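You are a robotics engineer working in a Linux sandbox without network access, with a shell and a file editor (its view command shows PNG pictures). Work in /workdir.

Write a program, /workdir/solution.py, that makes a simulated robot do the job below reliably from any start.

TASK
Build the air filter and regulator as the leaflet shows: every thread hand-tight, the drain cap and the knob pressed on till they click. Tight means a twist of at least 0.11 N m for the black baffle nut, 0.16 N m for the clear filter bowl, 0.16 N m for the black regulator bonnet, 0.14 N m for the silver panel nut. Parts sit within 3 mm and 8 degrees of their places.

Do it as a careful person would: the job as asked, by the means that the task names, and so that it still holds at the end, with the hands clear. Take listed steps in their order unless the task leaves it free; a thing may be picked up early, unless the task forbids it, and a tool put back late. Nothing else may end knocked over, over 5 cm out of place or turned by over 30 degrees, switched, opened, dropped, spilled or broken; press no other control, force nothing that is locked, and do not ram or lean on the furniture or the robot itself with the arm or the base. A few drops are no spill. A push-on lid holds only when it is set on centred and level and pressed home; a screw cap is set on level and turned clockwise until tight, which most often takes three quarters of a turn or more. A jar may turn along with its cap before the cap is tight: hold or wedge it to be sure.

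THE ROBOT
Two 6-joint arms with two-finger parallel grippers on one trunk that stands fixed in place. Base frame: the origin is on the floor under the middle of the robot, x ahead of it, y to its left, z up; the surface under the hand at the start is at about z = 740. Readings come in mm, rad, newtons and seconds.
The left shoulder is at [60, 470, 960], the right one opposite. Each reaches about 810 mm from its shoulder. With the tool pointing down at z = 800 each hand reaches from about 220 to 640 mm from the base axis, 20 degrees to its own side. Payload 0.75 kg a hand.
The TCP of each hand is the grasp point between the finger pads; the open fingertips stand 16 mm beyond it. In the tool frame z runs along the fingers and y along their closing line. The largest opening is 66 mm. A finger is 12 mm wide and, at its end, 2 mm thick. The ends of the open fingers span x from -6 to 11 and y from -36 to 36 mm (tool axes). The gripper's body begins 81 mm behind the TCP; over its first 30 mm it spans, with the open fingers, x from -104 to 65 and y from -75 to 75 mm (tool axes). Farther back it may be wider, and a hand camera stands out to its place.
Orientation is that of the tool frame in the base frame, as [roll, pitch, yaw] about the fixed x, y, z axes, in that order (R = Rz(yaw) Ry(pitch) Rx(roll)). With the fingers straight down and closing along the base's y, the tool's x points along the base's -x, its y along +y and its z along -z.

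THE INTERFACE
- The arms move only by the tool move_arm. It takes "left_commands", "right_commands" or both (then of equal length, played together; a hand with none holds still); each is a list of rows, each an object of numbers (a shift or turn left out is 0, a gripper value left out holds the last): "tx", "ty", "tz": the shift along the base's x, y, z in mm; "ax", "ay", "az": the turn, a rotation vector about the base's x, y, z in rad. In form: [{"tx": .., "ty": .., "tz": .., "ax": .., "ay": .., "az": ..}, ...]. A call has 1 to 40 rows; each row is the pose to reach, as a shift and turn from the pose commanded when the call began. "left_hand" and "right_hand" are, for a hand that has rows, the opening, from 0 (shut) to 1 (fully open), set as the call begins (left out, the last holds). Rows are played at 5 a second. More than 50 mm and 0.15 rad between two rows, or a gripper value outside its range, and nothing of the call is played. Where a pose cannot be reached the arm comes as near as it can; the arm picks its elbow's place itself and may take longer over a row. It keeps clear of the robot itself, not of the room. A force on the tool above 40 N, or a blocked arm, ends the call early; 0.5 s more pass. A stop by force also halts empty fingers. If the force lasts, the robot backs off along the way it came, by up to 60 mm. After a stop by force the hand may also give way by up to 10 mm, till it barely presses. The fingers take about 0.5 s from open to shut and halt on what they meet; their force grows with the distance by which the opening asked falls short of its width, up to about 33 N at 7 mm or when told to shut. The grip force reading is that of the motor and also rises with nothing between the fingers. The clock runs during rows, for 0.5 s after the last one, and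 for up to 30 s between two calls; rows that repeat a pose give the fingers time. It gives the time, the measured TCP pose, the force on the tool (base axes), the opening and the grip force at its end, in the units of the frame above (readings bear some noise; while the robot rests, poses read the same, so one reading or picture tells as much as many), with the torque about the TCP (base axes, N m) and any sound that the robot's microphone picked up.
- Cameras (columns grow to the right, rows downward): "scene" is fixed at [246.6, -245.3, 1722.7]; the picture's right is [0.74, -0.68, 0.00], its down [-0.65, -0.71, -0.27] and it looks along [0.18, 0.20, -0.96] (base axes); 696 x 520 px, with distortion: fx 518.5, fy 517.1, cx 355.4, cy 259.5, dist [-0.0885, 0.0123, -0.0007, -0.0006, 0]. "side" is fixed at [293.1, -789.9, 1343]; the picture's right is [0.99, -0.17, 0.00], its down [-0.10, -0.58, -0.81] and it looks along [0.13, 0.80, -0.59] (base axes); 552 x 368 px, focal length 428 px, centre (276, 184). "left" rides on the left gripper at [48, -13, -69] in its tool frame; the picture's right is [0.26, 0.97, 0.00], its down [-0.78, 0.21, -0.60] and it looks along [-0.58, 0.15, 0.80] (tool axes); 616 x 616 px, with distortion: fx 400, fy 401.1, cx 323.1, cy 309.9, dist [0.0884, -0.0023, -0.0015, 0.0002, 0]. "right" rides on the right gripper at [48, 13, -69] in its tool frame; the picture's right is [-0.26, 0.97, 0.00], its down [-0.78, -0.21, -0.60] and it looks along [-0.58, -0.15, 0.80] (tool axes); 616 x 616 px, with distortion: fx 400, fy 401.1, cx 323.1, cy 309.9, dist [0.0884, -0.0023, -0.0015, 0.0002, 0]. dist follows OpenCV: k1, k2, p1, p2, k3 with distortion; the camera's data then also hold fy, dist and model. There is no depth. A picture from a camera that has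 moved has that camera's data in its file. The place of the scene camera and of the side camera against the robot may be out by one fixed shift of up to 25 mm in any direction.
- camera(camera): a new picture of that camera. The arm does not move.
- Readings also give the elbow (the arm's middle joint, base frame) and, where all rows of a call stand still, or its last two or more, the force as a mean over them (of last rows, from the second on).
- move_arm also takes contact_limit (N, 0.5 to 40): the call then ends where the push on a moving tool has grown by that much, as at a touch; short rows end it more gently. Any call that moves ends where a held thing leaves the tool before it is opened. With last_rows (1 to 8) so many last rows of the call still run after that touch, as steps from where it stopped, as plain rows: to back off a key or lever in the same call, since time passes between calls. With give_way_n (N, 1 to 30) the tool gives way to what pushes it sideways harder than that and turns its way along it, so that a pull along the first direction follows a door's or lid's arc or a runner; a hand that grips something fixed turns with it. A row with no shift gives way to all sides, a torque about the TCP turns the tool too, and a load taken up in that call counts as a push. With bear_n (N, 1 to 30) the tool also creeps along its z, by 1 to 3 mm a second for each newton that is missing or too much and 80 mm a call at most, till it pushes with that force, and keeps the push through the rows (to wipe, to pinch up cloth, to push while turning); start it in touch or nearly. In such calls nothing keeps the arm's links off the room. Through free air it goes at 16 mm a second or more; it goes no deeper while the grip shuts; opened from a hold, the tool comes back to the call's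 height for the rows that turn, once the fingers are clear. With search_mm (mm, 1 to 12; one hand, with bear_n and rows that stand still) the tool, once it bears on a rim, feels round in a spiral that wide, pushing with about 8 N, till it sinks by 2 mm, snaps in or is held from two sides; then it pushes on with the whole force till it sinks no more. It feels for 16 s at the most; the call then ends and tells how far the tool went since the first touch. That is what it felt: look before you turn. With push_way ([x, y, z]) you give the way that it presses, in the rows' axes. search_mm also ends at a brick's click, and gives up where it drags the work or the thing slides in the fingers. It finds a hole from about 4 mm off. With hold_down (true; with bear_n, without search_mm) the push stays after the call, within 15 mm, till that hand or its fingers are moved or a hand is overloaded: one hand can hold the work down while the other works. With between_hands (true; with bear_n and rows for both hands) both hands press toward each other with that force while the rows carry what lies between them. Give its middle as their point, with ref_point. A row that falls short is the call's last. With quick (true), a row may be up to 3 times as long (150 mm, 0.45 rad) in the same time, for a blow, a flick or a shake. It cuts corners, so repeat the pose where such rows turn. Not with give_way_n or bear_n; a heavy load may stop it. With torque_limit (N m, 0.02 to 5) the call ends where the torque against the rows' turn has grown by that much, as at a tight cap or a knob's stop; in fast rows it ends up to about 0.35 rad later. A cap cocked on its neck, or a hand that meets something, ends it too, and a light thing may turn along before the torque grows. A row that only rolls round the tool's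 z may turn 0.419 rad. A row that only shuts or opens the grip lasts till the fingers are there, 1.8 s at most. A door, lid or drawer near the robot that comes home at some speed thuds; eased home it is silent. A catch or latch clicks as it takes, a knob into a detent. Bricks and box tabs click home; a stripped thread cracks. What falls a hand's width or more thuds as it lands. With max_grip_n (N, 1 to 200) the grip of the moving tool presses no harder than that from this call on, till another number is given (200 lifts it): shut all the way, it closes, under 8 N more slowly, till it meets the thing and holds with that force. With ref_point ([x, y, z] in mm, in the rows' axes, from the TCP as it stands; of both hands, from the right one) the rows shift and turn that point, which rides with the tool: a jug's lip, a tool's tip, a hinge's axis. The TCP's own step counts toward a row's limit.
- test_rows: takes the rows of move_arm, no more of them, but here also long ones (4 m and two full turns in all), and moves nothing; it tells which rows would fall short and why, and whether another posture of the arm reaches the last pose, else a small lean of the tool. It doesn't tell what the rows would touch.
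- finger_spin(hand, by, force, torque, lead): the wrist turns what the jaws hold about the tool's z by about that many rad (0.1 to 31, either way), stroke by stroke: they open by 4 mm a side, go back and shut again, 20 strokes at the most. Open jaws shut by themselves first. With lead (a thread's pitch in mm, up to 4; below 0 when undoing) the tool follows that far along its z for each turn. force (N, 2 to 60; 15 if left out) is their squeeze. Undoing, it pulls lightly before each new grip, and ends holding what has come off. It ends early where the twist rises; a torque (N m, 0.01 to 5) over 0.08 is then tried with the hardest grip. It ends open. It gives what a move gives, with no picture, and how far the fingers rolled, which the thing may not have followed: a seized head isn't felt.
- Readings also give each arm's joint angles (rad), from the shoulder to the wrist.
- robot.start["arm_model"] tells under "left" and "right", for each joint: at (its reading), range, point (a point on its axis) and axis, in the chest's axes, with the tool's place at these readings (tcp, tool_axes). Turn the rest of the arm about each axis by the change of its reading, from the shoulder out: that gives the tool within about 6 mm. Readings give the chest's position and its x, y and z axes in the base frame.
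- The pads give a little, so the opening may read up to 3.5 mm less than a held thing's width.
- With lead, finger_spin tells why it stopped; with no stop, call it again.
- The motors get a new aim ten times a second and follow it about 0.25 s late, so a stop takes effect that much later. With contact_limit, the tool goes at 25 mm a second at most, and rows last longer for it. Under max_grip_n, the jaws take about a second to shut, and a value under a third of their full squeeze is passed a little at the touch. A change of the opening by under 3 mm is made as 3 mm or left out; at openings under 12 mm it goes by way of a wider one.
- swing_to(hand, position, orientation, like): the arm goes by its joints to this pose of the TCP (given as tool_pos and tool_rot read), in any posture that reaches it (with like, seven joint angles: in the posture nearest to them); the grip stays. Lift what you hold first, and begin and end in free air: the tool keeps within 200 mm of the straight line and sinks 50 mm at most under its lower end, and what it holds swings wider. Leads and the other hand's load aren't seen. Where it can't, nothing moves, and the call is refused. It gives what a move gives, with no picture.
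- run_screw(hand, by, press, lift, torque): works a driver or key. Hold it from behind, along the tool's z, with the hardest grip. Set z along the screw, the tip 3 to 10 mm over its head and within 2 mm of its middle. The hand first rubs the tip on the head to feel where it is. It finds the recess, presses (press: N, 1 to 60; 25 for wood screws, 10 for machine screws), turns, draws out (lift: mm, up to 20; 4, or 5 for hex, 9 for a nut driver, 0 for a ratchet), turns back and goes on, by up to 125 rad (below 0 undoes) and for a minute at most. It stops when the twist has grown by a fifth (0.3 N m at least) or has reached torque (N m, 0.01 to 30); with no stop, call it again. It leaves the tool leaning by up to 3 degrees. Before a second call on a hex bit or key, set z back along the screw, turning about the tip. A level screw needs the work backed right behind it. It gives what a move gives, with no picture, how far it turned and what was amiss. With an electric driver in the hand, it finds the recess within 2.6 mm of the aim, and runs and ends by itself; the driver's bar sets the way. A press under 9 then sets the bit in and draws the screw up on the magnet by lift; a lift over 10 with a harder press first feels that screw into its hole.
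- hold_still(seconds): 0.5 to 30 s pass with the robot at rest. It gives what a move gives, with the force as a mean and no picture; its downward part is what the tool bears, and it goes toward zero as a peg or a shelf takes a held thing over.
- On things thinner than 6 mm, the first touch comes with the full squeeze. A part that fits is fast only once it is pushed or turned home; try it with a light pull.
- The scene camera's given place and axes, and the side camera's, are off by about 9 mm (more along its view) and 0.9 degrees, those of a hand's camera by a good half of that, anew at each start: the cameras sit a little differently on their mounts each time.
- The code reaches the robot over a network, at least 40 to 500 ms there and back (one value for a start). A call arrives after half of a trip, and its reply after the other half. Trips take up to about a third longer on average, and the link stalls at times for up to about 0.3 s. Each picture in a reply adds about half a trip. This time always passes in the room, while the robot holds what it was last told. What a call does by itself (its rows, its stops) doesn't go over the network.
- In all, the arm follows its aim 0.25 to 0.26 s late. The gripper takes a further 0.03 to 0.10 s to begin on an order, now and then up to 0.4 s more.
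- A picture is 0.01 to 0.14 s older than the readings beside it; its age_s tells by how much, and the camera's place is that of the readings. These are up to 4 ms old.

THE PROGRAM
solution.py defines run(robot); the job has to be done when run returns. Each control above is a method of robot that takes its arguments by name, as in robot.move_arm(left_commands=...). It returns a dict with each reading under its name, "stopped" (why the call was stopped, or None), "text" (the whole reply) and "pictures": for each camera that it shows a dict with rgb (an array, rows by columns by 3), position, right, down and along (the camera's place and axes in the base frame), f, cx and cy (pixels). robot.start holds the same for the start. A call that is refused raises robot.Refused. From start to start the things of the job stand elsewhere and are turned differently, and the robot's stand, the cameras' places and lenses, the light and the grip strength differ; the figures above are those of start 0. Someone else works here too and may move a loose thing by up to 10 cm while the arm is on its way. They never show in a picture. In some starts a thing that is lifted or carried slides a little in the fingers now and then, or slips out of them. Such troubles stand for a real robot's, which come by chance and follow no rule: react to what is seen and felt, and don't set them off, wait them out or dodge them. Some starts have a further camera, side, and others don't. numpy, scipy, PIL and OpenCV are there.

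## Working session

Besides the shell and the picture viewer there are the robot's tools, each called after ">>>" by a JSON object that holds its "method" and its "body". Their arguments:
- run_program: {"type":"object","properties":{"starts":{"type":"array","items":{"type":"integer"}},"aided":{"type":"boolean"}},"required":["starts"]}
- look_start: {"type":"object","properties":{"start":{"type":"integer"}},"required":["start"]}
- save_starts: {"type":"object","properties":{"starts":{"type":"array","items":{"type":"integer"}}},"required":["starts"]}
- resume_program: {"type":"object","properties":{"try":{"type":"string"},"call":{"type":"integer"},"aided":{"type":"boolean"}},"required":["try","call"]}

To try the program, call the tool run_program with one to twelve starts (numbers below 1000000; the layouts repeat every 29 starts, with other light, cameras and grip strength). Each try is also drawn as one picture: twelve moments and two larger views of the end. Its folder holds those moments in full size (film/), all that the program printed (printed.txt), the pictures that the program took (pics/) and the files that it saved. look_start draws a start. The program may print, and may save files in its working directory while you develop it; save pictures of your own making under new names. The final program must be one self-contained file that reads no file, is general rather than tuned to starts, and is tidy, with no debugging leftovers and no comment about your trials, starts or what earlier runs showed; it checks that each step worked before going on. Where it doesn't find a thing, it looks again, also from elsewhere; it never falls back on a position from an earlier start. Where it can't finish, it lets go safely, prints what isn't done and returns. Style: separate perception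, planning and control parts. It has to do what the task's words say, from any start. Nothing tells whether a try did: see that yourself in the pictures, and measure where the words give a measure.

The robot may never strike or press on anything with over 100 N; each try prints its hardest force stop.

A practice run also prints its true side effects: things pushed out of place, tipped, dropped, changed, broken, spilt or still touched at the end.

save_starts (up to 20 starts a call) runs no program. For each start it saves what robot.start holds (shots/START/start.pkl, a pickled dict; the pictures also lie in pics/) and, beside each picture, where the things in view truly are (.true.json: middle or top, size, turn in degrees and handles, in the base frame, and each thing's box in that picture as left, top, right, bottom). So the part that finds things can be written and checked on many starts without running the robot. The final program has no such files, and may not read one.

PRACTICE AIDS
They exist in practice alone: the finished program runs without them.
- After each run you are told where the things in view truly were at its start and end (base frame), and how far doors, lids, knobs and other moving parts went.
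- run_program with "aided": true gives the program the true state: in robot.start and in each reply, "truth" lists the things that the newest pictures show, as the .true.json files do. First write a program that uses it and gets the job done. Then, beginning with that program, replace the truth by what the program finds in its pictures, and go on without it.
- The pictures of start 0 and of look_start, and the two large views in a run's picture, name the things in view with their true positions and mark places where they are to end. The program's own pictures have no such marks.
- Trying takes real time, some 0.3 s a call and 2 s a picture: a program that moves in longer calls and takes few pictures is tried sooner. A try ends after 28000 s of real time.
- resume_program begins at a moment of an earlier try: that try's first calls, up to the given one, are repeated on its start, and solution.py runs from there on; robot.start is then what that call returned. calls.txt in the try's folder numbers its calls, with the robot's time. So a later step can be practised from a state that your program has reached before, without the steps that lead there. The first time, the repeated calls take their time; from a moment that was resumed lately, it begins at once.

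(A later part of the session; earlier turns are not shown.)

```bash
cd /workdir && cat src/00_head.py src/10_robot.py src/20_shapes.py
```

```text
"""Assemble the air filter and regulator shown on the leaflet."""
from dataclasses import dataclass
from functools import lru_cache, partial, reduce
from itertools import combinations, product

import cv2
import numpy as np
from scipy.spatial import ConvexHull
from scipy.spatial.transform import Rotation

# =====================================================================================
# Geometry (mm, rad; poses are 4 x 4 matrices)
# =====================================================================================

UP = np.array([0.0, 0.0, 1.0])


def unit(v):
    v = np.asarray(v, float)
    return v / np.maximum(np.linalg.norm(v, axis=-1, keepdims=True), 1e-12)


def turn(rotvec):
    return cv2.Rodrigues(np.asarray(rotvec, float))[0]


def turn_of(rotation):
    return Rotation.from_matrix(rotation).as_rotvec()


def about_axis(axis, angles):
    """The rotation about a coordinate axis, for one angle or many."""
    a, b = (axis + 1) % 3, (axis + 2) % 3
    rotation = np.zeros(np.shape(angles) + (3, 3))
    rotation[..., axis, axis] = 1
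    rotation[..., a, a] = rotation[..., b, b] = np.cos(angles)
    rotation[..., b, a] = np.sin(angles)
    rotation[..., a, b] = -rotation[..., b, a]
    return rotation


about_y, about_z = partial(about_axis, 1), partial(about_axis, 2)


def turn_between(a, b):
    """The smallest rotation that takes the direction a to the direction b."""
    axis = np.cross(a, b)
    if np.linalg.norm(axis) < 1e-9:
        return np.eye(3) if np.dot(a, b) > 0 else turn(np.pi * unit(np.cross(a, [0.6, 0.8, 0.1])))
    return turn(unit(axis) * angle_between(a, b))


def angle_between(a, b):
    return float(np.arctan2(np.linalg.norm(np.cross(a, b)), np.dot(a, b)))


def wrap(angle):
    return (angle + np.pi) % (2 * np.pi) - np.pi


def frame(position=(0, 0, 0), rotation=np.eye(3)):
    pose = np.zeros(np.broadcast_shapes(np.shape(position)[:-1], np.shape(rotation)[:-2]) + (4, 4))
    pose[..., :3, :3], pose[..., :3, 3], pose[..., 3, 3] = rotation, position, 1
    return pose


def inverse(pose):
    back = np.swapaxes(pose[..., :3, :3], -1, -2)
    return frame(-(back @ pose[..., :3, 3:])[..., 0], back)


def apply(pose, points):
    return np.asarray(points, float) @ pose[:3, :3].T + pose[:3, 3]


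def pointing(position, way):
    """The frame whose z points this way and whose y is level."""
    return frame(position, about_z(np.arctan2(way[1], way[0])) @ about_y(angle_between(way, UP)))


def nudged(pose, step):
    """The pose shifted by step[:3] and turned about its origin by step[3:], in outer axes."""
    return frame(pose[:3, 3] + step[:3], turn(step[3:]) @ pose[:3, :3])


def shifted(pose, shift):
    return frame(pose[..., :3, 3] + shift, pose[..., :3, :3])


def difference(pose, origin):
    """The step for which nudged(origin, step) is pose."""
    return np.r_[pose[:3, 3] - origin[:3, 3], turn_of(pose[:3, :3] @ origin[:3, :3].T)]


def swung(pose, pivot, rotation):
    """The pose turned about a point."""
    return frame(pivot + rotation @ (pose[:3, 3] - pivot), rotation @ pose[:3, :3])


# =====================================================================================
# The robot's arms
# =====================================================================================

HANDS = ("left", "right")
UPPER_ARM, FOREARM, WRIST_TO_TCP, ELBOW_BEND = 305.85, 300.0, 199.75, 0.196
SHOULDER = {"left": np.array([60.0, 470.0, 960.0]), "right": np.array([60.0, -470.0, 960.0])}
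SENSE = {"left": -1.0, "right": 1.0}
JOINT_RANGE = np.array([[-2.9, -1.6, 0.5, -2.9, 0.2, -3.0], [2.9, 1.205, 2.85, 2.9, 2.1, 3.0]])
LEAST_BEND = 0.3
FULL_OPENING = 66.0


def joint_steps(hand, joints):
    """The frame of each joint in that of the joint before it, and last the tool's."""
    waist, shoulder, elbow, forearm, wrist, roll = np.moveaxis(joints, -1, 0)
    sense = SENSE[hand]
    return [frame(SHOULDER[hand], about_z(sense * waist)),
            frame(rotation=about_y(shoulder + ELBOW_BEND)),
            frame((0, 0, UPPER_ARM), about_y(elbow - ELBOW_BEND)),
            frame((0, 0, FOREARM), about_z(sense * forearm)),
            frame(rotation=about_y(wrist)),
            frame(rotation=about_z(sense * roll)),
            frame((0, 0, WRIST_TO_TCP))]


def tool_at(hand, joints):
    return reduce(np.matmul, joint_steps(hand, joints))


def joints_for(hand, tools):
    """The joint angles for one tool pose or many. Where it is too far, the arm stretches toward it."""
    x, y, z = np.moveaxis(tools[..., :3, 3] - tools[..., :3, 2] * WRIST_TO_TCP - SHOULDER[hand], -1, 0)
    bend = np.arccos(np.clip((x * x + y * y + z * z - UPPER_ARM ** 2 - FOREARM ** 2)
                             / (2 * UPPER_ARM * FOREARM), -1, np.cos(LEAST_BEND)))
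    heading = np.arctan2(y, x)
    lean = (np.arctan2(np.hypot(x, y), z)
            - np.arctan2(FOREARM * np.sin(bend), UPPER_ARM + FOREARM * np.cos(bend)))
    rest = about_y(-lean - bend) @ about_z(-heading) @ tools[..., :3, :3]
    sense = SENSE[hand]
    return np.stack([sense * heading, lean - ELBOW_BEND, bend + ELBOW_BEND,
                     sense * np.arctan2(rest[..., 1, 2], rest[..., 0, 2]),
                     np.arccos(np.clip(rest[..., 2, 2], -1, 1)),
                     sense * np.arctan2(rest[..., 2, 1], -rest[..., 2, 0])], -1)


def joint_room(joints):
    """How far the joints are from the nearest end of their ranges."""
    return np.minimum(joints - JOINT_RANGE[0], JOINT_RANGE[1] - joints).min(-1)


def tool_jacobian(hand, joints):
    tool = tool_at(hand, joints)
    return np.array([difference(near, tool) for near in tool_at(hand, joints + 1e-5 * np.eye(6))]).T / 1e-5


def tool_axes(heading, tilt):
    """The tool pointing down, then tilted toward the heading, with its closing line level."""
    return about_z(heading) @ about_y(np.pi - tilt)


def read_pose(reply, hand):
    rotation = Rotation.from_euler("xyz", reply[hand + "_tool_rot"]).as_matrix()
    return frame(reply[hand + "_tool_pos"], rotation)


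# =====================================================================================
# Perception: shapes. Each gives the edges that an eye could see, and says what it hides.
# An outline is an array [n, 3, 3] of point, direction along the edge and way out.
# A column is a row of x, y, heading, half length, half width, corner radius and top.
# =====================================================================================

def moved_outline(pose, outline):
    outline = outline @ pose[:3, :3].T
    outline[:, 0] += pose[:3, 3]
    return outline


def line_outline(start, end, outward, gap):
    start, end = np.asarray(start, float), np.asarray(end, float)
    count = int(np.clip(np.linalg.norm(end - start) / gap, 2, 24))
    outline = np.empty((count, 3, 3))
    outline[:, 0] = start + np.outer((np.arange(count) + 0.5) / count, end - start)
    outline[:, 1] = (end - start) / np.linalg.norm(end - start)
    outline[:, 2] = outward
    return outline


class Turned:
    """A solid of revolution. The profile runs up its outside, in rows of radius, height
    and whether an edge shows there."""

    def __init__(self, profile, pose=None):
        profile = np.array(profile, float)
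        self.profile, self.shows = profile[:, :2], profile[:, 2] > 0
        self.pose = np.eye(4) if pose is None else pose
        self.slopes = np.diff(self.profile, axis=0)
        self.normals = unit(self.slopes[:, ::-1] * [1, -1])

    def outline(self, eye, gap):
        eye = apply(inverse(self.pose), eye)
        pieces = []
        for i in np.flatnonzero(self.shows):
            radius, height = self.profile[i]
            out = unit(self.normals[max(i - 1, 0):i + 1].sum(0))
            angles = np.linspace(0, 2 * np.pi, int(np.clip(6.3 * radius / gap, 10, 48)), False)
            ring = np.c_[np.cos(angles), np.sin(angles), 0 * angles]
            pieces.append(np.stack([ring * radius + UP * height, ring[:, [1, 0, 2]] * [-1, 1, 0],
                                    ring * out[0] + UP * out[1]], 1))
        for (radius, height), (wider, higher), out in zip(self.profile, self.slopes, self.normals):
            if higher < 1.5:
                continue
            cosine = (radius + (eye[2] - height) * wider / higher) / np.hypot(eye[0], eye[1])
            for side in (1, -1) if abs(cosine) < 1 else ():
                way = about_z(np.arctan2(eye[1], eye[0]) + side * np.arccos(cosine))[:, 0]
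                start = way * radius + UP * height
                pieces.append(line_outline(start, start + way * wider + UP * higher,
                                           way * out[0] + UP * out[1], gap))
        return moved_outline(self.pose, np.vstack(pieces))

    def crossings(self, points, eye):
        """How far toward the eye (0 to 1) each point's ray meets each band of the profile."""
        back = inverse(self.pose)
        points = apply(back, points)
        rays = apply(back, eye) - points
        (x, y, z), (dx, dy, dz) = points.T[:, :, None], rays.T[:, :, None]
        radius, height = self.profile[:-1].T
        wider, higher = self.slopes.T
        with np.errstate(all="ignore"):
            flat = (height - z) / dz
            across = (np.hypot(x + flat * dx, y + flat * dy) - radius) / wider
            found = [np.where((higher == 0) & (across >= 0) & (across <= 1), flat, -1)]
            slope = wider / higher
            here = radius + slope * (z - height)
            a = dx * dx + dy * dy - (slope * dz) ** 2
            b = x * dx + y * dy - here * slope * dz
            root = np.sqrt(b * b - a * (x * x + y * y - here * here))
            for share in ((-b - root) / a, (-b + root) / a):
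                up = (z + share * dz - height) / higher
                found.append(np.where((up >= 0) & (up <= 1), share, -1))
        return np.max(found, axis=0)

    def hides(self, points, eye):
        return (self.crossings(points, eye) > 0).any(1)

    def columns(self, pose):
        pose, columns = pose @ self.pose, []
        axis = pose[:3, 2]
        lying, standing = np.hypot(axis[0], axis[1]), abs(axis[2])
        for (radius, height), (wider, higher) in zip(self.profile, self.slopes):
            if higher > 1:
                radius = max(radius, radius + wider)
                x, y, z = apply(pose, UP * (height + higher / 2))
                columns.append((x, y, np.arctan2(axis[1], axis[0]), higher / 2 * lying + radius * standing,
                                radius, radius * standing, z + higher / 2 * standing + radius * lying))
        return columns


class Block:
    """A box with rounded edges, which show only where they are its outline."""

    def __init__(self, low, high, rounding):
        self.low, self.high = np.array(low, float), np.array(high, float)
        self.rounding = rounding

    def outline(self, eye, gap):
        low, high = self.low + self.rounding, self.high - self.rounding
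        pieces = [np.empty((0, 3, 3))]
        for axis, first, second in product(range(3), (-1, 1), (-1, 1)):
            along = np.eye(3)[axis]
            faces = np.eye(3)[[(axis + 1) % 3, (axis + 2) % 3]] * [[first], [second]]
            corner = faces.sum(0)
            start = np.where(corner > 0, high, low)
            view = (eye - start) * (1 - along)
            if np.prod(faces @ view - self.rounding) < 0:
                out = np.cross(along, view)
                out = unit(out * np.sign(out @ corner) + unit(view) * self.rounding)
                start = start + out * self.rounding
                pieces.append(line_outline(start, start + along * (high - low), out, gap))
        return np.vstack(pieces)

    def hides(self, points, eye):
        with np.errstate(all="ignore"):
            a = (self.low + 0.4 * self.rounding - points) / (eye - points)
            b = (self.high - 0.4 * self.rounding - points) / (eye - points)
        return np.maximum(np.minimum(a, b).max(1), 0) < np.minimum(np.maximum(a, b).min(1), 1)

    def columns(self, pose):
        half = (self.high - self.low) / 2
        x, y, top = apply(pose, self.low + half * [1, 1, 2])
        return [(x, y, np.arctan2(pose[1, 0], pose[0, 0]), half[0], half[1], self.rounding, top)]


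class Hull:
    """A convex solid, of which only the listed edges (start, end, way out) are looked for."""

    def __init__(self, corners, edges=()):
        self.corners, self.edges = np.asarray(corners, float), edges
        self.faces = np.unique(ConvexHull(self.corners).equations.round(6), axis=0)

    def outline(self, eye, gap):
        return np.vstack([np.empty((0, 3, 3))] + [line_outline(*edge, gap) for edge in self.edges])

    def hides(self, points, eye, margin=0.6):
        outside = points @ self.faces[:, :3].T + self.faces[:, 3] - margin
        leaving = (eye - points) @ self.faces[:, :3].T
        with np.errstate(all="ignore"):
            share = -outside / leaving
        return (np.where(leaving < 0, share, 0).max(1, initial=0)
                < np.where(leaving > 0, share, 1).min(1, initial=1))

    def columns(self, pose):
        return Block(self.corners.min(0), self.corners.max(0), 0).columns(pose)

    def skin(self, gap):
        """The corners, and points about a gap apart between them."""
        between = np.vstack([np.linspace(a, b, int(np.linalg.norm(b - a) / gap) + 2)
                             for a, b in combinations(self.corners, 2)])
        between = between[(between @ self.faces[:, :3].T + self.faces[:, 3]).max(1) > -0.5]
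        _, firsts = np.unique(np.floor(between / gap), axis=0, return_index=True)
        return np.vstack([self.corners, between[firsts]])


def prism(section, low, high):
    """A hull with this section in x and z, from low to high in y."""
    return Hull([(x, y, z) for x, z in section for y in (low, high)])


FINGER_BLADE = [(7.2, 0, 17), (7.2, 1.7, 17), (-2.55, 0, 16.8), (-2.55, 1.7, 16.8), (18, 25, -38),
                (18, 5, -38), (-30, 8, -58), (-30, 28, -58), (10, 8, -66)]
FINGER_KNUCKLE = [(15, 4, -28), (15, 23, -28), (24, 4, -36), (24, 25, -36), (27, 4, -47),
                  (27, 26, -47), (23, 5, -75), (23, 26, -75), (-22, 5, -75), (-22, 26, -75)]
FINGER_EDGES = [((7.2, 0, 17), (-2.55, -0.1, 16.8)), ((-2.55, -0.1, 16.8), (-18.5, 4.33, -26.6)),
                ((7.2, 1.7, 17), (11.85, 12.25, -6.6))]
GRIPPER_SHAPES = {hand: [
    prism([(-22, -75), (24, -75), (24, -103), (-22, -103)], -75, 75),
    prism([(54, -69), (64, -81), (47, -94), (41, -77)], 3 * SENSE[hand], 24 * SENSE[hand]),
    prism([(-60, -105), (-100, -100), (-112, -128), (-75, -141)], -23, 23),
    prism([(-35, -103), (26, -103), (26, -215), (-35, -215)], -30, 30)] for hand in HANDS}


@lru_cache(maxsize=64)
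def finger_shapes(opening):
    """Both fingers in the tool frame."""
    shapes = []
    for side in (1, -1):
        blade, knuckle, edges = ((np.array(corners) + [0, opening / 2, 0]) * [1, side, 1]
                                 for corners in (FINGER_BLADE, FINGER_KNUCKLE, FINGER_EDGES))
        shapes += [Hull(blade, [(start, end, np.zeros(3)) for start, end in edges]), Hull(knuckle)]
    return shapes
```

```bash
cd /workdir && cat src/25_picture.py src/30_belief.py
```

```text
# =====================================================================================
# Perception: pictures, and fitting a shape's edges to them (poses in the camera's frame)
# =====================================================================================

class Picture:
    def __init__(self, data):
        self.rgb = np.asarray(data["rgb"])
        axes = np.array([data["right"], data["down"], data["along"]], float).T
        self.given_pose = frame(data["position"], Rotation.from_matrix(axes).as_matrix())
        self.focal = np.array([data["f"], data.get("fy", data["f"])], float)
        self.centre = np.array([data["cx"], data["cy"]], float)
        self.distortion = np.array(data.get("dist", np.zeros(5)), float)
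        self.tones = cv2.GaussianBlur((self.rgb / np.float32(255)) ** np.float32(0.7), (0, 0), 0.7)
        self.edge_maps = {}

    def project(self, points):
        depth = np.maximum(points[..., 2], 1e-3)
        x, y = points[..., 0] / depth, points[..., 1] / depth
        k1, k2, p1, p2, k3 = self.distortion
        r2 = np.minimum(x * x + y * y, 3.0)
        gain = 1 + r2 * (k1 + r2 * (k2 + r2 * k3))
        u = x * gain + 2 * p1 * x * y + p2 * (r2 + 2 * x * x)
        v = y * gain + p1 * (r2 + 2 * y * y) + 2 * p2 * x * y
        return np.stack([u, v], -1) * self.focal + self.centre

    def rays(self, pixels):
        flat = (np.asarray(pixels, float).reshape(-1, 1, 2) - self.centre) / self.focal
        flat = cv2.undistortPoints(flat, np.eye(3), self.distortion).reshape(-1, 2)
        return unit(np.c_[flat, np.ones(len(flat))])

    def contains(self, pixels, border=4):
        size = np.array(self.rgb.shape[1::-1])
        return ((pixels > border) & (pixels < size - 1 - border)).all(-1)

    def tones_at(self, pixels):
        pixels = pixels.astype(np.float32)
        return cv2.remap(self.tones, pixels[..., 0], pixels[..., 1], cv2.INTER_LINEAR,
                         borderMode=cv2.BORDER_REPLICATE)

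    def edge_map(self, blur):
        """For eight directions: how much each pixel's neighbourhood is like an edge across it."""
        if 0 not in self.edge_maps:
            gx = cv2.Sobel(self.tones, cv2.CV_32F, 1, 0, scale=1 / 8)
            gy = cv2.Sobel(self.tones, cv2.CV_32F, 0, 1, scale=1 / 8)
            xx, yy, xy = (gx * gx).sum(2), (gy * gy).sum(2), (gx * gy).sum(2)
            size = np.sqrt(xx + yy) + 1e-6
            ridge = (size / cv2.dilate(size, np.ones((3, 3), np.uint8))) ** 2
            strength = np.clip(size / 0.025 - 0.2, 0, 1) * ridge
            angles = np.arange(8) * np.pi / 4
            self.edge_maps[0] = [
                strength * (0.5 + (float(np.cos(a)) * (xx - yy) / 2 + float(np.sin(a)) * xy) / size ** 2) ** 4
                for a in angles]
        if blur not in self.edge_maps:
            window = np.ones((2 * (blur // 2) + 1,) * 2, np.uint8)
            self.edge_maps[blur] = np.array([
                cv2.GaussianBlur(cv2.dilate(layer, window), (0, 0), 0.6 * blur)
                for layer in self.edge_maps[0]])
        return self.edge_maps[blur]

    def edge_likeness(self, pixels, normals, blur):
        layers = self.edge_map(blur)
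        layer = np.rint(np.arctan2(normals[..., 1], normals[..., 0]) * 8 / np.pi).astype(int) % 8
        u = np.clip(np.rint(pixels[..., 0]).astype(int), 0, layers.shape[2] - 1)
        v = np.clip(np.rint(pixels[..., 1]).astype(int), 0, layers.shape[1] - 1)
        return layers[layer, v, u]

    def nearest_edges(self, pixels, normals, reach):
        """For each pixel, the offset along its normal to a near, clear edge, and how clear it is."""
        offsets = np.arange(-reach - 1, reach + 1.01, 0.5)
        line = pixels[:, None] + offsets[:, None] * normals[:, None]
        aside = 1.2 * normals[:, None, ::-1] * [-1, 1]
        tones = sum(self.tones_at(line + k * aside) for k in (-1, 0, 1)) / 3
        slope, offsets = np.linalg.norm(tones[:, 2:] - tones[:, :-2], axis=2), offsets[2:-2]
        before, here, after = slope[:, :-2], slope[:, 1:-1], slope[:, 2:]
        clearness = np.where((here > before) & (here >= after) & (here > 0.01), here / 0.06, 0)
        merit = np.minimum(clearness, 0.9 + 0.1 * clearness) * np.exp(-1.4 * (offsets / reach) ** 2)
        best = np.arange(len(pixels)), merit.argmax(1)
        bend = np.minimum(before[best] - 2 * here[best] + after[best], -1e-9)
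        refined = offsets[best[1]] + np.clip(0.25 * (before[best] - after[best]) / bend, -0.5, 0.5)
        return refined, np.minimum(clearness[best], 1)


@dataclass
class Sighting:
    """A fitted pose, with what the picture alone says about it."""
    pose: np.ndarray
    information: np.ndarray
    pull: np.ndarray
    samples: int
    support: float
    surprise: float

    @property
    def merit(self):
        return self.support - 0.004 * self.surprise


class EdgeFit:
    """Fits a body to a picture. The blockers are pairs of a shape and its pose."""

    SAMPLE_GAP = 5.0
    FEWEST_SAMPLES = 14

    def __init__(self, picture, shapes, blockers=(), hides_itself=True):
        self.picture, self.shapes, self.hides_itself = picture, shapes, hides_itself
        self.blockers = [(shape, inverse(pose)) for shape, pose in blockers]

    def blocked(self, points):
        blocked = ~self.picture.contains(self.picture.project(points)) | (points[:, 2] < 20)
        for shape, back in self.blockers:
            blocked[~blocked] = shape.hides(apply(back, points[~blocked]), back[:3, 3])
        return blocked

    def outline(self, pose):
        """The visible edges, in the body's own frame."""
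        eye = inverse(pose)[:3, 3]
        gap = self.SAMPLE_GAP * np.linalg.norm(eye) / self.picture.focal[0]
        outline = np.vstack([shape.outline(eye, gap) for shape in self.shapes])
        outline = outline[~self.blocked(apply(pose, outline[:, 0]))]
        for shape in self.shapes if self.hides_itself else ():
            outline = outline[~shape.hides(outline[:, 0] + 0.25 * outline[:, 2], eye)]
        return outline

    def linearised(self, outline, pose):
        """The samples' pixels and normals, and how a step of the pose moves the pixels."""
        points, along, _ = moved_outline(pose, outline).transpose(1, 0, 2)
        pixels = self.picture.project(points)
        by_shift = (self.picture.project(points[:, None] + 0.01 * np.eye(3)) - pixels[:, None]) / 0.01
        by_turn = np.cross((points - pose[:3, 3])[:, :, None], by_shift, axis=1)
        normals = unit(np.einsum("nkp,nk->np", by_shift, along))[:, ::-1] * [-1, 1]
        return pixels, normals, np.concatenate([by_shift, by_turn], 1)

    def guesses(self, outline, pose, root):
        """A few promising poses, from ever narrower clouds drawn within the doubt."""
        pixels, normals, motion = self.linearised(outline[::len(outline) // 160 + 1], pose)
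        motion = np.einsum("nkp,kj->jnp", motion, root)
        across = (motion * normals).sum(2)
        sway = across @ across.T / len(pixels)
        reaches = np.sqrt(np.maximum(np.linalg.eigvalsh(sway), 0))
        blurs = [blur for blur in (6, 3, 1) if blur < reaches[-1] * 1.5]
        if not blurs:
            return []
        random = np.random.default_rng(0)
        count = int(np.clip(150 * np.prod(np.maximum(1.5 * reaches / blurs[0], 1)), 500, 12000))
        cloud = 1.3 * random.normal(size=(count, 6))
        for blur in np.repeat(blurs, 2):
            shifts = (cloud @ motion.reshape(6, -1)).reshape(len(cloud), -1, 2)
            merit = (self.picture.edge_likeness(pixels + shifts, normals, blur).mean(1)
                     - 0.004 * np.square(cloud).sum(1))
            order, leaders = np.argsort(-merit)[:1000], []
            while len(order) and len(leaders) < 16:
                leaders.append(cloud[order[0]])
                apart = cloud[order] - leaders[-1]
                order = order[((apart @ sway) * apart).sum(1) > (1.5 * blur) ** 2]
            scatter = np.linalg.cholesky(np.linalg.inv(np.eye(6) * 2 + sway / (0.6 * blur) ** 2))
            cloud = np.vstack([leaders, np.repeat(leaders, 70, 0)
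                               + random.normal(size=(70 * len(leaders), 6)) @ scatter.T])
        return [nudged(pose, root @ leader) for leader in leaders[:3]]

    def refine(self, pose, expected, root):
        for reach in (4, 4, 3, 3, 2, 2):
            if reach != 3:
                outline = self.outline(pose)
            if len(outline) < self.FEWEST_SAMPLES:
                return None
            pixels, normals, motion = self.linearised(outline, pose)
            offsets, clearness = self.picture.nearest_edges(pixels, normals, reach)
            rows = np.einsum("nkp,np->nk", motion, normals)
            swell = np.sign((outline[:, 2] @ pose[:3, :3].T * rows[:, :3]).sum(1))
            rows = np.c_[rows, swell]
            weights = clearness / (1 + (4 * offsets / reach) ** 2) / (1.0 + len(rows) / 200)
            normal = rows.T @ (rows * weights[:, None]) + np.diag([0] * 6 + [1 / 0.25 ** 2])
            right = rows.T @ (weights * offsets)
            information = normal[:6, :6] - np.outer(normal[6, :6], normal[6, :6]) / normal[6, 6]
            pull = right[:6] - normal[6, :6] * right[6] / normal[6, 6]
            away = difference(pose, expected)
            whitened = np.linalg.solve(np.eye(6) + root.T @ information @ root,
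                                       root.T @ (pull + information @ away))
            step = root @ whitened - away
            pose = nudged(pose, step)
        support = np.mean(np.minimum(2.5 * clearness, 1) * np.exp(-(offsets / 1.2) ** 2))
        return Sighting(pose, information, pull - information @ step, len(outline),
                        float(support), float(whitened @ whitened))

    def best(self, expected, doubt):
        """The best fit near the expected pose, or None where too little of the body shows."""
        values, vectors = np.linalg.eigh(doubt)
        root = vectors * np.sqrt(np.maximum(values, 0))
        outline = self.outline(expected)
        if len(outline) < self.FEWEST_SAMPLES:
            return None
        starts = [expected] + self.guesses(outline, expected, root)
        fits = [self.refine(start, expected, root) for start in starts]
        return max(filter(None, fits), key=lambda fit: fit.merit, default=None)


# =====================================================================================
# Perception: what is believed about the arms, their cameras and the things of the job.
# All are links of one tree whose small errors share a Gaussian; each sighting narrows it.
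# =====================================================================================

def cross_matrix(v):
    return np.array([[0, -v[2], v[1]], [v[2], 0, -v[0]], [-v[1], v[0], 0]])


class Belief:
    def __init__(self):
        self.links = []
        self.covariance = np.zeros((0, 0))

    def enter(self, link):
        self.links.append(link)
        self.covariance = np.pad(self.covariance, (0, 6))
        return slice(len(self.covariance) - 6, len(self.covariance))

    def relation(self, viewer, link):
        """How the errors move a link as seen from another, in that one's axes."""
        pose = link.pose
        jacobian = link.jacobian(pose[:3, 3]) - viewer.jacobian(pose[:3, 3])
        return np.kron(np.eye(2), viewer.pose[:3, :3].T) @ jacobian

    def doubt(self, viewer, link):
        jacobian = self.relation(viewer, link)
        return jacobian @ self.covariance @ jacobian.T

    def absorb(self, viewer, link, sighting):
        total = np.zeros(len(self.covariance))
        for _ in range(3):
            jacobian = self.relation(viewer, link)
            shared = self.covariance @ jacobian.T
            gain = shared @ np.linalg.inv(np.eye(6) + sighting.information @ jacobian @ shared)
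            miss = difference(sighting.pose, link.seen_from(viewer)) + jacobian @ total
            step = gain @ (sighting.information @ miss + sighting.pull) - total
            for other in self.links:
                other.correct(step[other.slot])
            total += step
        self.covariance -= gain @ sighting.information @ shared.T
        self.covariance = (self.covariance + self.covariance.T) / 2


class Link:
    """A frame at an offset from its parent, give or take a spread in its own axes."""

    def __init__(self, belief, parent=None, offset=None, spread=0.0, shapes=()):
        self.belief, self.shapes = belief, shapes
        self.slot = belief.enter(self)
        self.put(parent, np.eye(4) if offset is None else offset, spread)

    def put(self, parent, offset, spread):
        """Forgets what was known of this link and begins anew."""
        self.parent, self.offset, self.correction = parent, offset, np.eye(4)
        self.fade(0.0, spread)

    def fade(self, kept, spread):
        """Keeps a share of the present error and draws the rest anew."""
        covariance = self.belief.covariance
        covariance[self.slot] *= kept
        covariance[:, self.slot] *= kept
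        self.loosen(np.sqrt(1 - kept ** 2) * np.asarray(spread))
        self.correction = nudged(np.eye(4), kept * difference(self.correction, np.eye(4)))

    def loosen(self, spread):
        self.belief.covariance[self.slot, self.slot] += np.eye(6) * np.square(spread)

    def hang_on(self, parent):
        """Goes over to another parent, staying where it is and as sure of it as before."""
        pose, covariance = self.pose, self.belief.covariance
        rows = (np.kron(np.eye(2), pose[:3, :3].T)
                @ (self.jacobian(pose[:3, 3]) - parent.jacobian(pose[:3, 3])))
        covariance[self.slot] = rows @ covariance
        covariance[:, self.slot] = covariance @ rows.T
        self.parent, self.offset, self.correction = parent, inverse(parent.pose) @ pose, np.eye(4)

    def correct(self, step):
        self.correction = self.correction @ frame(step[:3], turn(step[3:]))

    @property
    def pose(self):
        own = self.offset @ self.correction
        return own if self.parent is None else self.parent.pose @ own

    def seen_from(self, viewer):
        return inverse(viewer.pose) @ self.pose

    def jacobian(self, point):
        """How the errors shift and turn a point that rides on this link."""
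        jacobian = np.zeros((6, len(self.belief.covariance)))
        link = self
        while link is not None:
            pose = link.pose
            axes = pose[:3, :3]
            jacobian[:, link.slot] = np.block([[axes, cross_matrix(pose[:3, 3] - point) @ axes],
                                               [np.zeros((3, 3)), axes]])
            link = link.parent
        return jacobian


class HandModel:
    """Where a hand and its camera truly are, given what the motors read."""

    STAND_SPREAD = (5, 5, 4, 0.006, 0.006, 0)
    JOINT_SPREADS = [(0, 0, 0, 0.002, 0.002, 0.035), (0, 0, 0, 0.003, 0.035, 0),
                     (0, 0.5, 1, 0.003, 0.035, 0.003), (0.5, 0.5, 1, 0.003, 0, 0.035),
                     (0, 0, 0, 0.003, 0.035, 0), (0, 0, 0, 0.003, 0, 0.035),
                     (3, 3, 3, 0.01, 0.01, 0)]
    DRIFT = np.repeat([0.5, 0.002], 3)
    JITTER = np.repeat([0.25, 0.001], 3)
    MOUNT_SPREAD = (3.5, 3.5, 6, 0.008, 0.008, 0.008)

    def __init__(self, belief, hand, start):
        self.hand, self.read = hand, read_pose(start, hand)
        self.chain = [Link(belief, None, None, self.STAND_SPREAD)]
        for spread in self.JOINT_SPREADS:
            self.chain.append(Link(belief, self.chain[-1], None, spread))
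        self.drift = Link(belief, self.chain[-1], None, self.DRIFT)
        self.tool = Link(belief, self.drift, None, self.JITTER)
        self.pinch = Link(belief, self.tool)
        mount = inverse(self.read) @ Picture(start["pictures"][hand]).given_pose
        self.camera = Link(belief, self.tool, mount, self.MOUNT_SPREAD)
        self.follow(start)

    def steps(self, angles):
        shoulder, *rest = joint_steps(self.hand, angles)
        return [frame(SHOULDER[self.hand]), frame(rotation=shoulder[..., :3, :3]), *rest]

    def follow(self, reply):
        read = read_pose(reply, self.hand)
        moved = np.linalg.norm(difference(read, self.read) * np.repeat([1, 200], 3))
        if moved > 0:
            self.drift.fade(np.exp(-moved / 150), self.DRIFT)
            self.tool.fade(0.0, self.JITTER)
        self.read, self.angles = read, joints_for(self.hand, read)
        for link, step in zip(self.chain, self.steps(self.angles)):
            link.offset = step
        self.opening = float(reply[self.hand + "_grip_width"])
        self.tool.shapes = finger_shapes(round(self.opening, 1))

    def truly_at(self, angles):
        steps = [step @ link.correction for step, link in zip(self.steps(angles), self.chain)]
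        return reduce(np.matmul, steps) @ self.drift.correction

    def angles_for(self, tool):
        """The joint readings at which the tool truly has this pose, or each of these."""
        read = tool @ inverse(self.truly_at(self.angles)) @ self.read
        for _ in range(4):
            angles = joints_for(self.hand, read)
            read = tool_at(self.hand, angles) @ inverse(self.truly_at(angles)) @ tool
        return joints_for(self.hand, read)
```

```bash
cd /workdir && cat src/35_catalog.py src/40_scene.py
```

```text
# =====================================================================================
# The things of the job. The body's frame lies between its two axes, under its plate.
# A part's frame lies in the middle of its bottom, as the leaflet shows it.
# =====================================================================================

TABLE_TOP, MAT_TOP, BODY_LEVEL = 740.0, 752.0, 754.1
STUD_TOP = 116.2
FILTER, REGULATOR = np.array([0.0, 48.0, 0.0]), np.array([0.0, -48.0, 0.0])
MAT = Block((-183.9, -327.0, -13.3), (104.8, 330.5, -2.1), 0.7)
BOSS = [(21.45, 48.2, 0), (21.45, 60.5, 0), (20.05, 62.2, 1)]
BODY_SHAPES = [
    MAT,
    Block((-49.7, -94.7, 0), (49.7, 94.7, 11.95), 0.7),
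    Block((-32.05, 15.9, 12.4), (32.05, 80.1, 48.25), 4.15),
    Block((-32.05, -80.1, 12.4), (32.05, -15.9, 48.25), 4.15),
    Block((-19.9, -20, 15.4), (19.9, 20, 42.75), 3.4),
    Turned(BOSS + [(2.85, 62.2, 0), (2.85, 115.2, 0), (1.85, 116.2, 1), (0, 116.2, 0)], frame(FILTER)),
    Turned(BOSS + [(8, 62.2, 0), (7, 60.9, 1), (7, 50, 0), (0, 50, 0)], frame(REGULATOR)),
    Turned([(15.7, 32, 1), (15.7, 40.8, 0), (14.6, 40.8, 1), (0, 40.8, 0)],
           frame(REGULATOR + 31.4 * UP, about_y(-np.pi / 2))),
    prism([(11.5 * np.cos(a), 30 + 11.5 * np.sin(a)) for a in np.arange(6) * np.pi / 3], -90, 90),
]
STANDS = [Turned([(radius, -2, 0), (radius, top, 0), (0, top, 0)], frame((x, y, 0)))
          for x, y, radius, top in [(-145, 135, 21, 9), (-145, -135, 4.5, 7), (-145, -210, 8.5, 5),
                                    (-60, -210, 7.5, 7)]] + [Block((-177, 129.5, -2), (-113, 140.5, 5), 0)]
LEAFLET = [Block((180 + 0.6 * low, -220, -14), (420, 220, low + 30), 0) for low in range(-14, 250, 30)]
ROOM_SHAPES = [Block((-500, -2000, 0), (2000, 2000, TABLE_TOP), 0), Block((-500, -800, 0), (180, 800, 845), 0)]


@dataclass(eq=False)
class Kind:
    name: str
    axis: np.ndarray     # of the filter or of the regulator
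    entry: float         # height of its bottom where it first meets what guides it
    seat: float          # height of its bottom when it is home
    squeeze: float
    holds: list          # height and radius where it is pinched, and how deep in the fingers
    profile: list
    twist: float = 0.0   # that makes its thread tight
    clicks: bool = False

    def __post_init__(self):
        self.shape = Turned(self.profile)
        self.radius, self.height = self.shape.profile.max(0)


KINDS = [
    Kind("small valve spring", REGULATOR, 62.2, 50, 8, [(18, 6.15, 2)],
         [(4.7, 0, 0), (5.55, 0, 0), (6.15, 0.6, 1), (6.15, 21.4, 1), (5.55, 22, 0), (5.2, 22, 0),
          (4.7, 21.4, 1), (4.7, 0, 0)]),
    Kind("red bowl seal", FILTER, 62.2, 48.2, 6, [(2.8, 25.1, 0)],
         [(22.1, 1, 1), (23.1, 0, 0), (24.1, 0, 1), (25.1, 1, 1), (25.1, 4.2, 1), (24.1, 5.2, 0),
          (23.1, 5.2, 0), (22.1, 4.2, 1), (22.1, 1, 0)]),
    Kind("brass poppet", REGULATOR, 72, 63.5, 8, [(13, 7.5, 2)],
         [(0, 0, 0), (3.9, 0, 1), (3.9, 8.5, 0), (7.5, 8.5, 1), (7.5, 15, 1), (7.5, 17.2, 1),
          (2.4, 17.2, 1), (2.4, 29.4, 1), (1.8, 30, 0), (0, 30, 0)]),
    Kind("white swirl vane", FILTER, 116.2, 62.2, 8, [(6.5, 16.5, 2)],
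         [(3.65, 0, 0), (16.55, 0, 1), (16.55, 11.8, 1), (15.05, 11.8, 1), (8.9, 11.8, 1),
          (3.65, 11.8, 1), (3.65, 0, 0)]),
    Kind("white valve seat", REGULATOR, 93.5, 62.2, 8, [(12, 14.1, 3)],
         [(2.95, 0, 0), (14.1, 0, 1), (14.1, 22.1, 1), (13.2, 23, 1), (2.95, 23, 1), (2.95, 0, 0)]),
    Kind("bronze filter element", FILTER, 116.2, 74.2, 8, [(17, 13, 4)],
         [(3.6, 0, 0), (12, 0, 1), (13, 1, 1), (13, 31.2, 1), (12, 32.2, 1), (4.6, 32.2, 0),
          (3.6, 31.2, 1), (3.6, 0, 0)]),
    Kind("black diaphragm", REGULATOR, 93.5, 85.2, 8, [(8.5, 6.9, 1.5)],
         [(0, 0, 0), (19.35, 0, 1), (19.35, 1.5, 1), (15, 1.5, 1), (15, 3, 1), (6.9, 3, 1),
          (6.9, 12.6, 1), (5.45, 14, 1), (0, 14, 0)]),
    Kind("black baffle nut", FILTER, 116.2, 106.2, 15, [(8.5, 11.05, 2)],
         [(3.3, 0, 0), (17.05, 0, 1), (17.05, 2.5, 1), (11.05, 2.5, 1), (11.05, 14.5, 1),
          (3.3, 14.5, 1), (3.3, 0, 0)], twist=0.11),
    Kind("green main spring", REGULATOR, 100, 89, 8, [(20, 10.8, 4)],
         [(7.75, 0, 0), (9.8, 0, 0), (10.8, 1.2, 1), (10.8, 30.7, 1), (9.5, 32, 0), (8.75, 32, 0),
          (7.75, 30.7, 1), (7.75, 0, 0)]),
    Kind("steel spring button", REGULATOR, 121, 115, 8, [(11, 11.05, 1.5)],
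         [(0, 0, 0), (7, 0, 0), (7, 6.2, 0), (11.05, 6.2, 1), (11.05, 14.3, 1), (10.05, 15.3, 1),
          (3, 15.3, 1), (0, 13.3, 0)]),
    Kind("black regulator bonnet", REGULATOR, 130, 48.2, 25, [(40, 25.6, 8), (76, 15.2, 6)],
         [(0, 45, 0), (22.5, 45, 0), (22.5, 0, 1), (25.6, 0, 1), (25.6, 48.5, 1), (20, 52.6, 1),
          (15.5, 52.6, 0), (15.5, 63, 0), (15.2, 63, 0), (15.2, 87.5, 1), (13.7, 89, 1), (0, 89, 0)],
         twist=0.16),
    Kind("clear filter bowl", FILTER, 121, 53, 15, [(58, 25.1, 6)],
         [(0, 0, 0), (25.1, 0, 1), (25.1, 7.4, 1), (25.1, 70, 0), (22.7, 77.2, 0), (13.8, 83.8, 0),
          (4.45, 85.7, 1), (4.45, 95, 1), (3.45, 96, 1), (1.5, 96, 1), (0, 96, 0)], twist=0.16),
    Kind("silver panel nut", REGULATOR, 137.2, 101, 15, [(5.5, 23.2, 1)],
         [(16.3, 0, 1), (23.2, 0, 1), (23.2, 8.8, 1), (22.35, 9.6, 1), (17.15, 9.6, 1),
          (16.3, 8.8, 1), (16.3, 0, 0)], twist=0.14),
    Kind("black bowl guard", FILTER, 135, 48.2, 10, [(54, 28.4, 3)],
         [(25.85, 0, 1), (28.4, 0, 1), (28.4, 60, 1), (25.85, 60, 1), (25.85, 0, 0)]),
    Kind("blue adjusting knob", REGULATOR, 137.2, 115, 15, [(17, 21.2, 4)],
         [(0, 0, 0), (21.1, 0, 1), (21.1, 28, 1), (19, 31, 1), (0, 31, 0)], clicks=True),
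    Kind("orange drain cap", FILTER, 149, 139, 15, [(8, 8.7, 2)],
         [(0, 0, 0), (8.6, 0, 1), (8.6, 14, 1), (7.6, 15, 1), (0, 15, 0)], clicks=True),
]


# =====================================================================================
# Perception: the scene, kept up to date from the hand cameras' pictures
# =====================================================================================

class Part(Link):
    def __init__(self, belief, kind):
        super().__init__(belief, shapes=[kind.shape])
        self.kind, self.known = kind, False

    @property
    def middle(self):
        return apply(self.pose, UP * self.kind.height / 2)

    @property
    def reach(self):
        return np.hypot(self.kind.radius, self.kind.height / 2)


class Scene:
    def __init__(self, start):
        self.belief = Belief()
        self.room = Link(self.belief)
        self.hands = {hand: HandModel(self.belief, hand, start) for hand in HANDS}
        self.body = Link(self.belief, shapes=BODY_SHAPES)
        self.parts = [Part(self.belief, kind) for kind in KINDS]

    def follow(self, reply):
        for model in self.hands.values():
            model.follow(reply)

    def seat_of(self, kind, height=None):
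        return self.body.pose @ frame(kind.axis + UP * (kind.seat if height is None else height))

    def blockers(self, hand, link):
        """What may stand between a hand's camera and a link."""
        camera = self.hands[hand].camera
        back, blockers = inverse(camera.pose), []
        for part in self.parts:
            if part.known and part is not link:
                if isinstance(link, Part):
                    here, there = apply(back, [link.middle, part.middle])
                    span = (link.reach + 15) / np.linalg.norm(here) + part.reach / np.linalg.norm(there)
                    if angle_between(here, there) > 1.1 * span:
                        continue
                blockers.append((part.kind.shape, back @ part.pose))
        if link is not self.body:
            blockers += [(shape, back @ self.body.pose) for shape in BODY_SHAPES[1:]]
        for name, model in self.hands.items():
            shapes = model.tool.shapes + (GRIPPER_SHAPES[name] if name != hand else [])
            blockers += [(shape, back @ model.tool.pose) for shape in shapes]
        return blockers

    def fit(self, hand, picture, link):
        camera = self.hands[hand].camera
        fit = EdgeFit(picture, link.shapes, self.blockers(hand, link))
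        return fit.best(link.seen_from(camera), self.belief.doubt(camera, link))

    def sight(self, hand, picture, link, support=0.5):
        """Takes in where a picture shows a link, if it does so clearly."""
        sighting = self.fit(hand, picture, link)
        if sighting is None or sighting.support < support or sighting.surprise > 30:
            return None
        self.belief.absorb(self.hands[hand].camera, link, sighting)
        return sighting

    def sight_fingers(self, hand, picture):
        """Finds how a camera sits on its hand."""
        model = self.hands[hand]
        sighting = EdgeFit(picture, model.tool.shapes, hides_itself=False).best(
            model.tool.seen_from(model.camera), self.belief.doubt(model.camera, model.tool))
        if sighting is None or sighting.support < 0.88:
            return False
        self.belief.absorb(model.camera, model.tool, sighting)
        return True

    def pinched(self, hand, part, point):
        """The fingers have shut on a part: they centre it, and it may have swung between them."""
        model = self.hands[hand]
        pose = part.seen_from(model.tool)
        axis = unit(pose[:3, 2] * [1, 0, 1])
        height = (point - pose[:3, 3]) @ pose[:3, 2]
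        middle = apply(pose, UP * height) * [1, 0, 1]
        model.pinch.put(model.tool, frame(middle), (1.0, 0.5, 1.0, 0.02, 0.05, 0.02))
        part.put(model.pinch, frame(-axis * height, turn_between(pose[:3, 2], axis) @ pose[:3, :3]), 0)

    def sight_body_from_afar(self, picture):
        """Finds the body in a fixed camera's picture, as well as that camera's place is known."""
        back = inverse(picture.given_pose)
        axes = np.kron(np.eye(2), back[:3, :3])
        doubt = axes @ np.diag(np.square([60, 70, 12, 0.015, 0.015, 0.04])) @ axes.T
        fits = [EdgeFit(picture, BODY_SHAPES).best(back @ frame((500, y, BODY_LEVEL)), doubt)
                for y in (0, -100, 100)]
        best = max(filter(None, fits), key=lambda fit: fit.support, default=None)
        if best is None or best.support < 0.45:
            return False
        pose = picture.given_pose @ best.pose
        level = frame((*pose[:2, 3], BODY_LEVEL), about_z(np.arctan2(pose[1, 0], pose[0, 0])))
        self.body.put(None, level, (20, 20, 0.3, 0.001, 0.001, 0.02))
        return True
```

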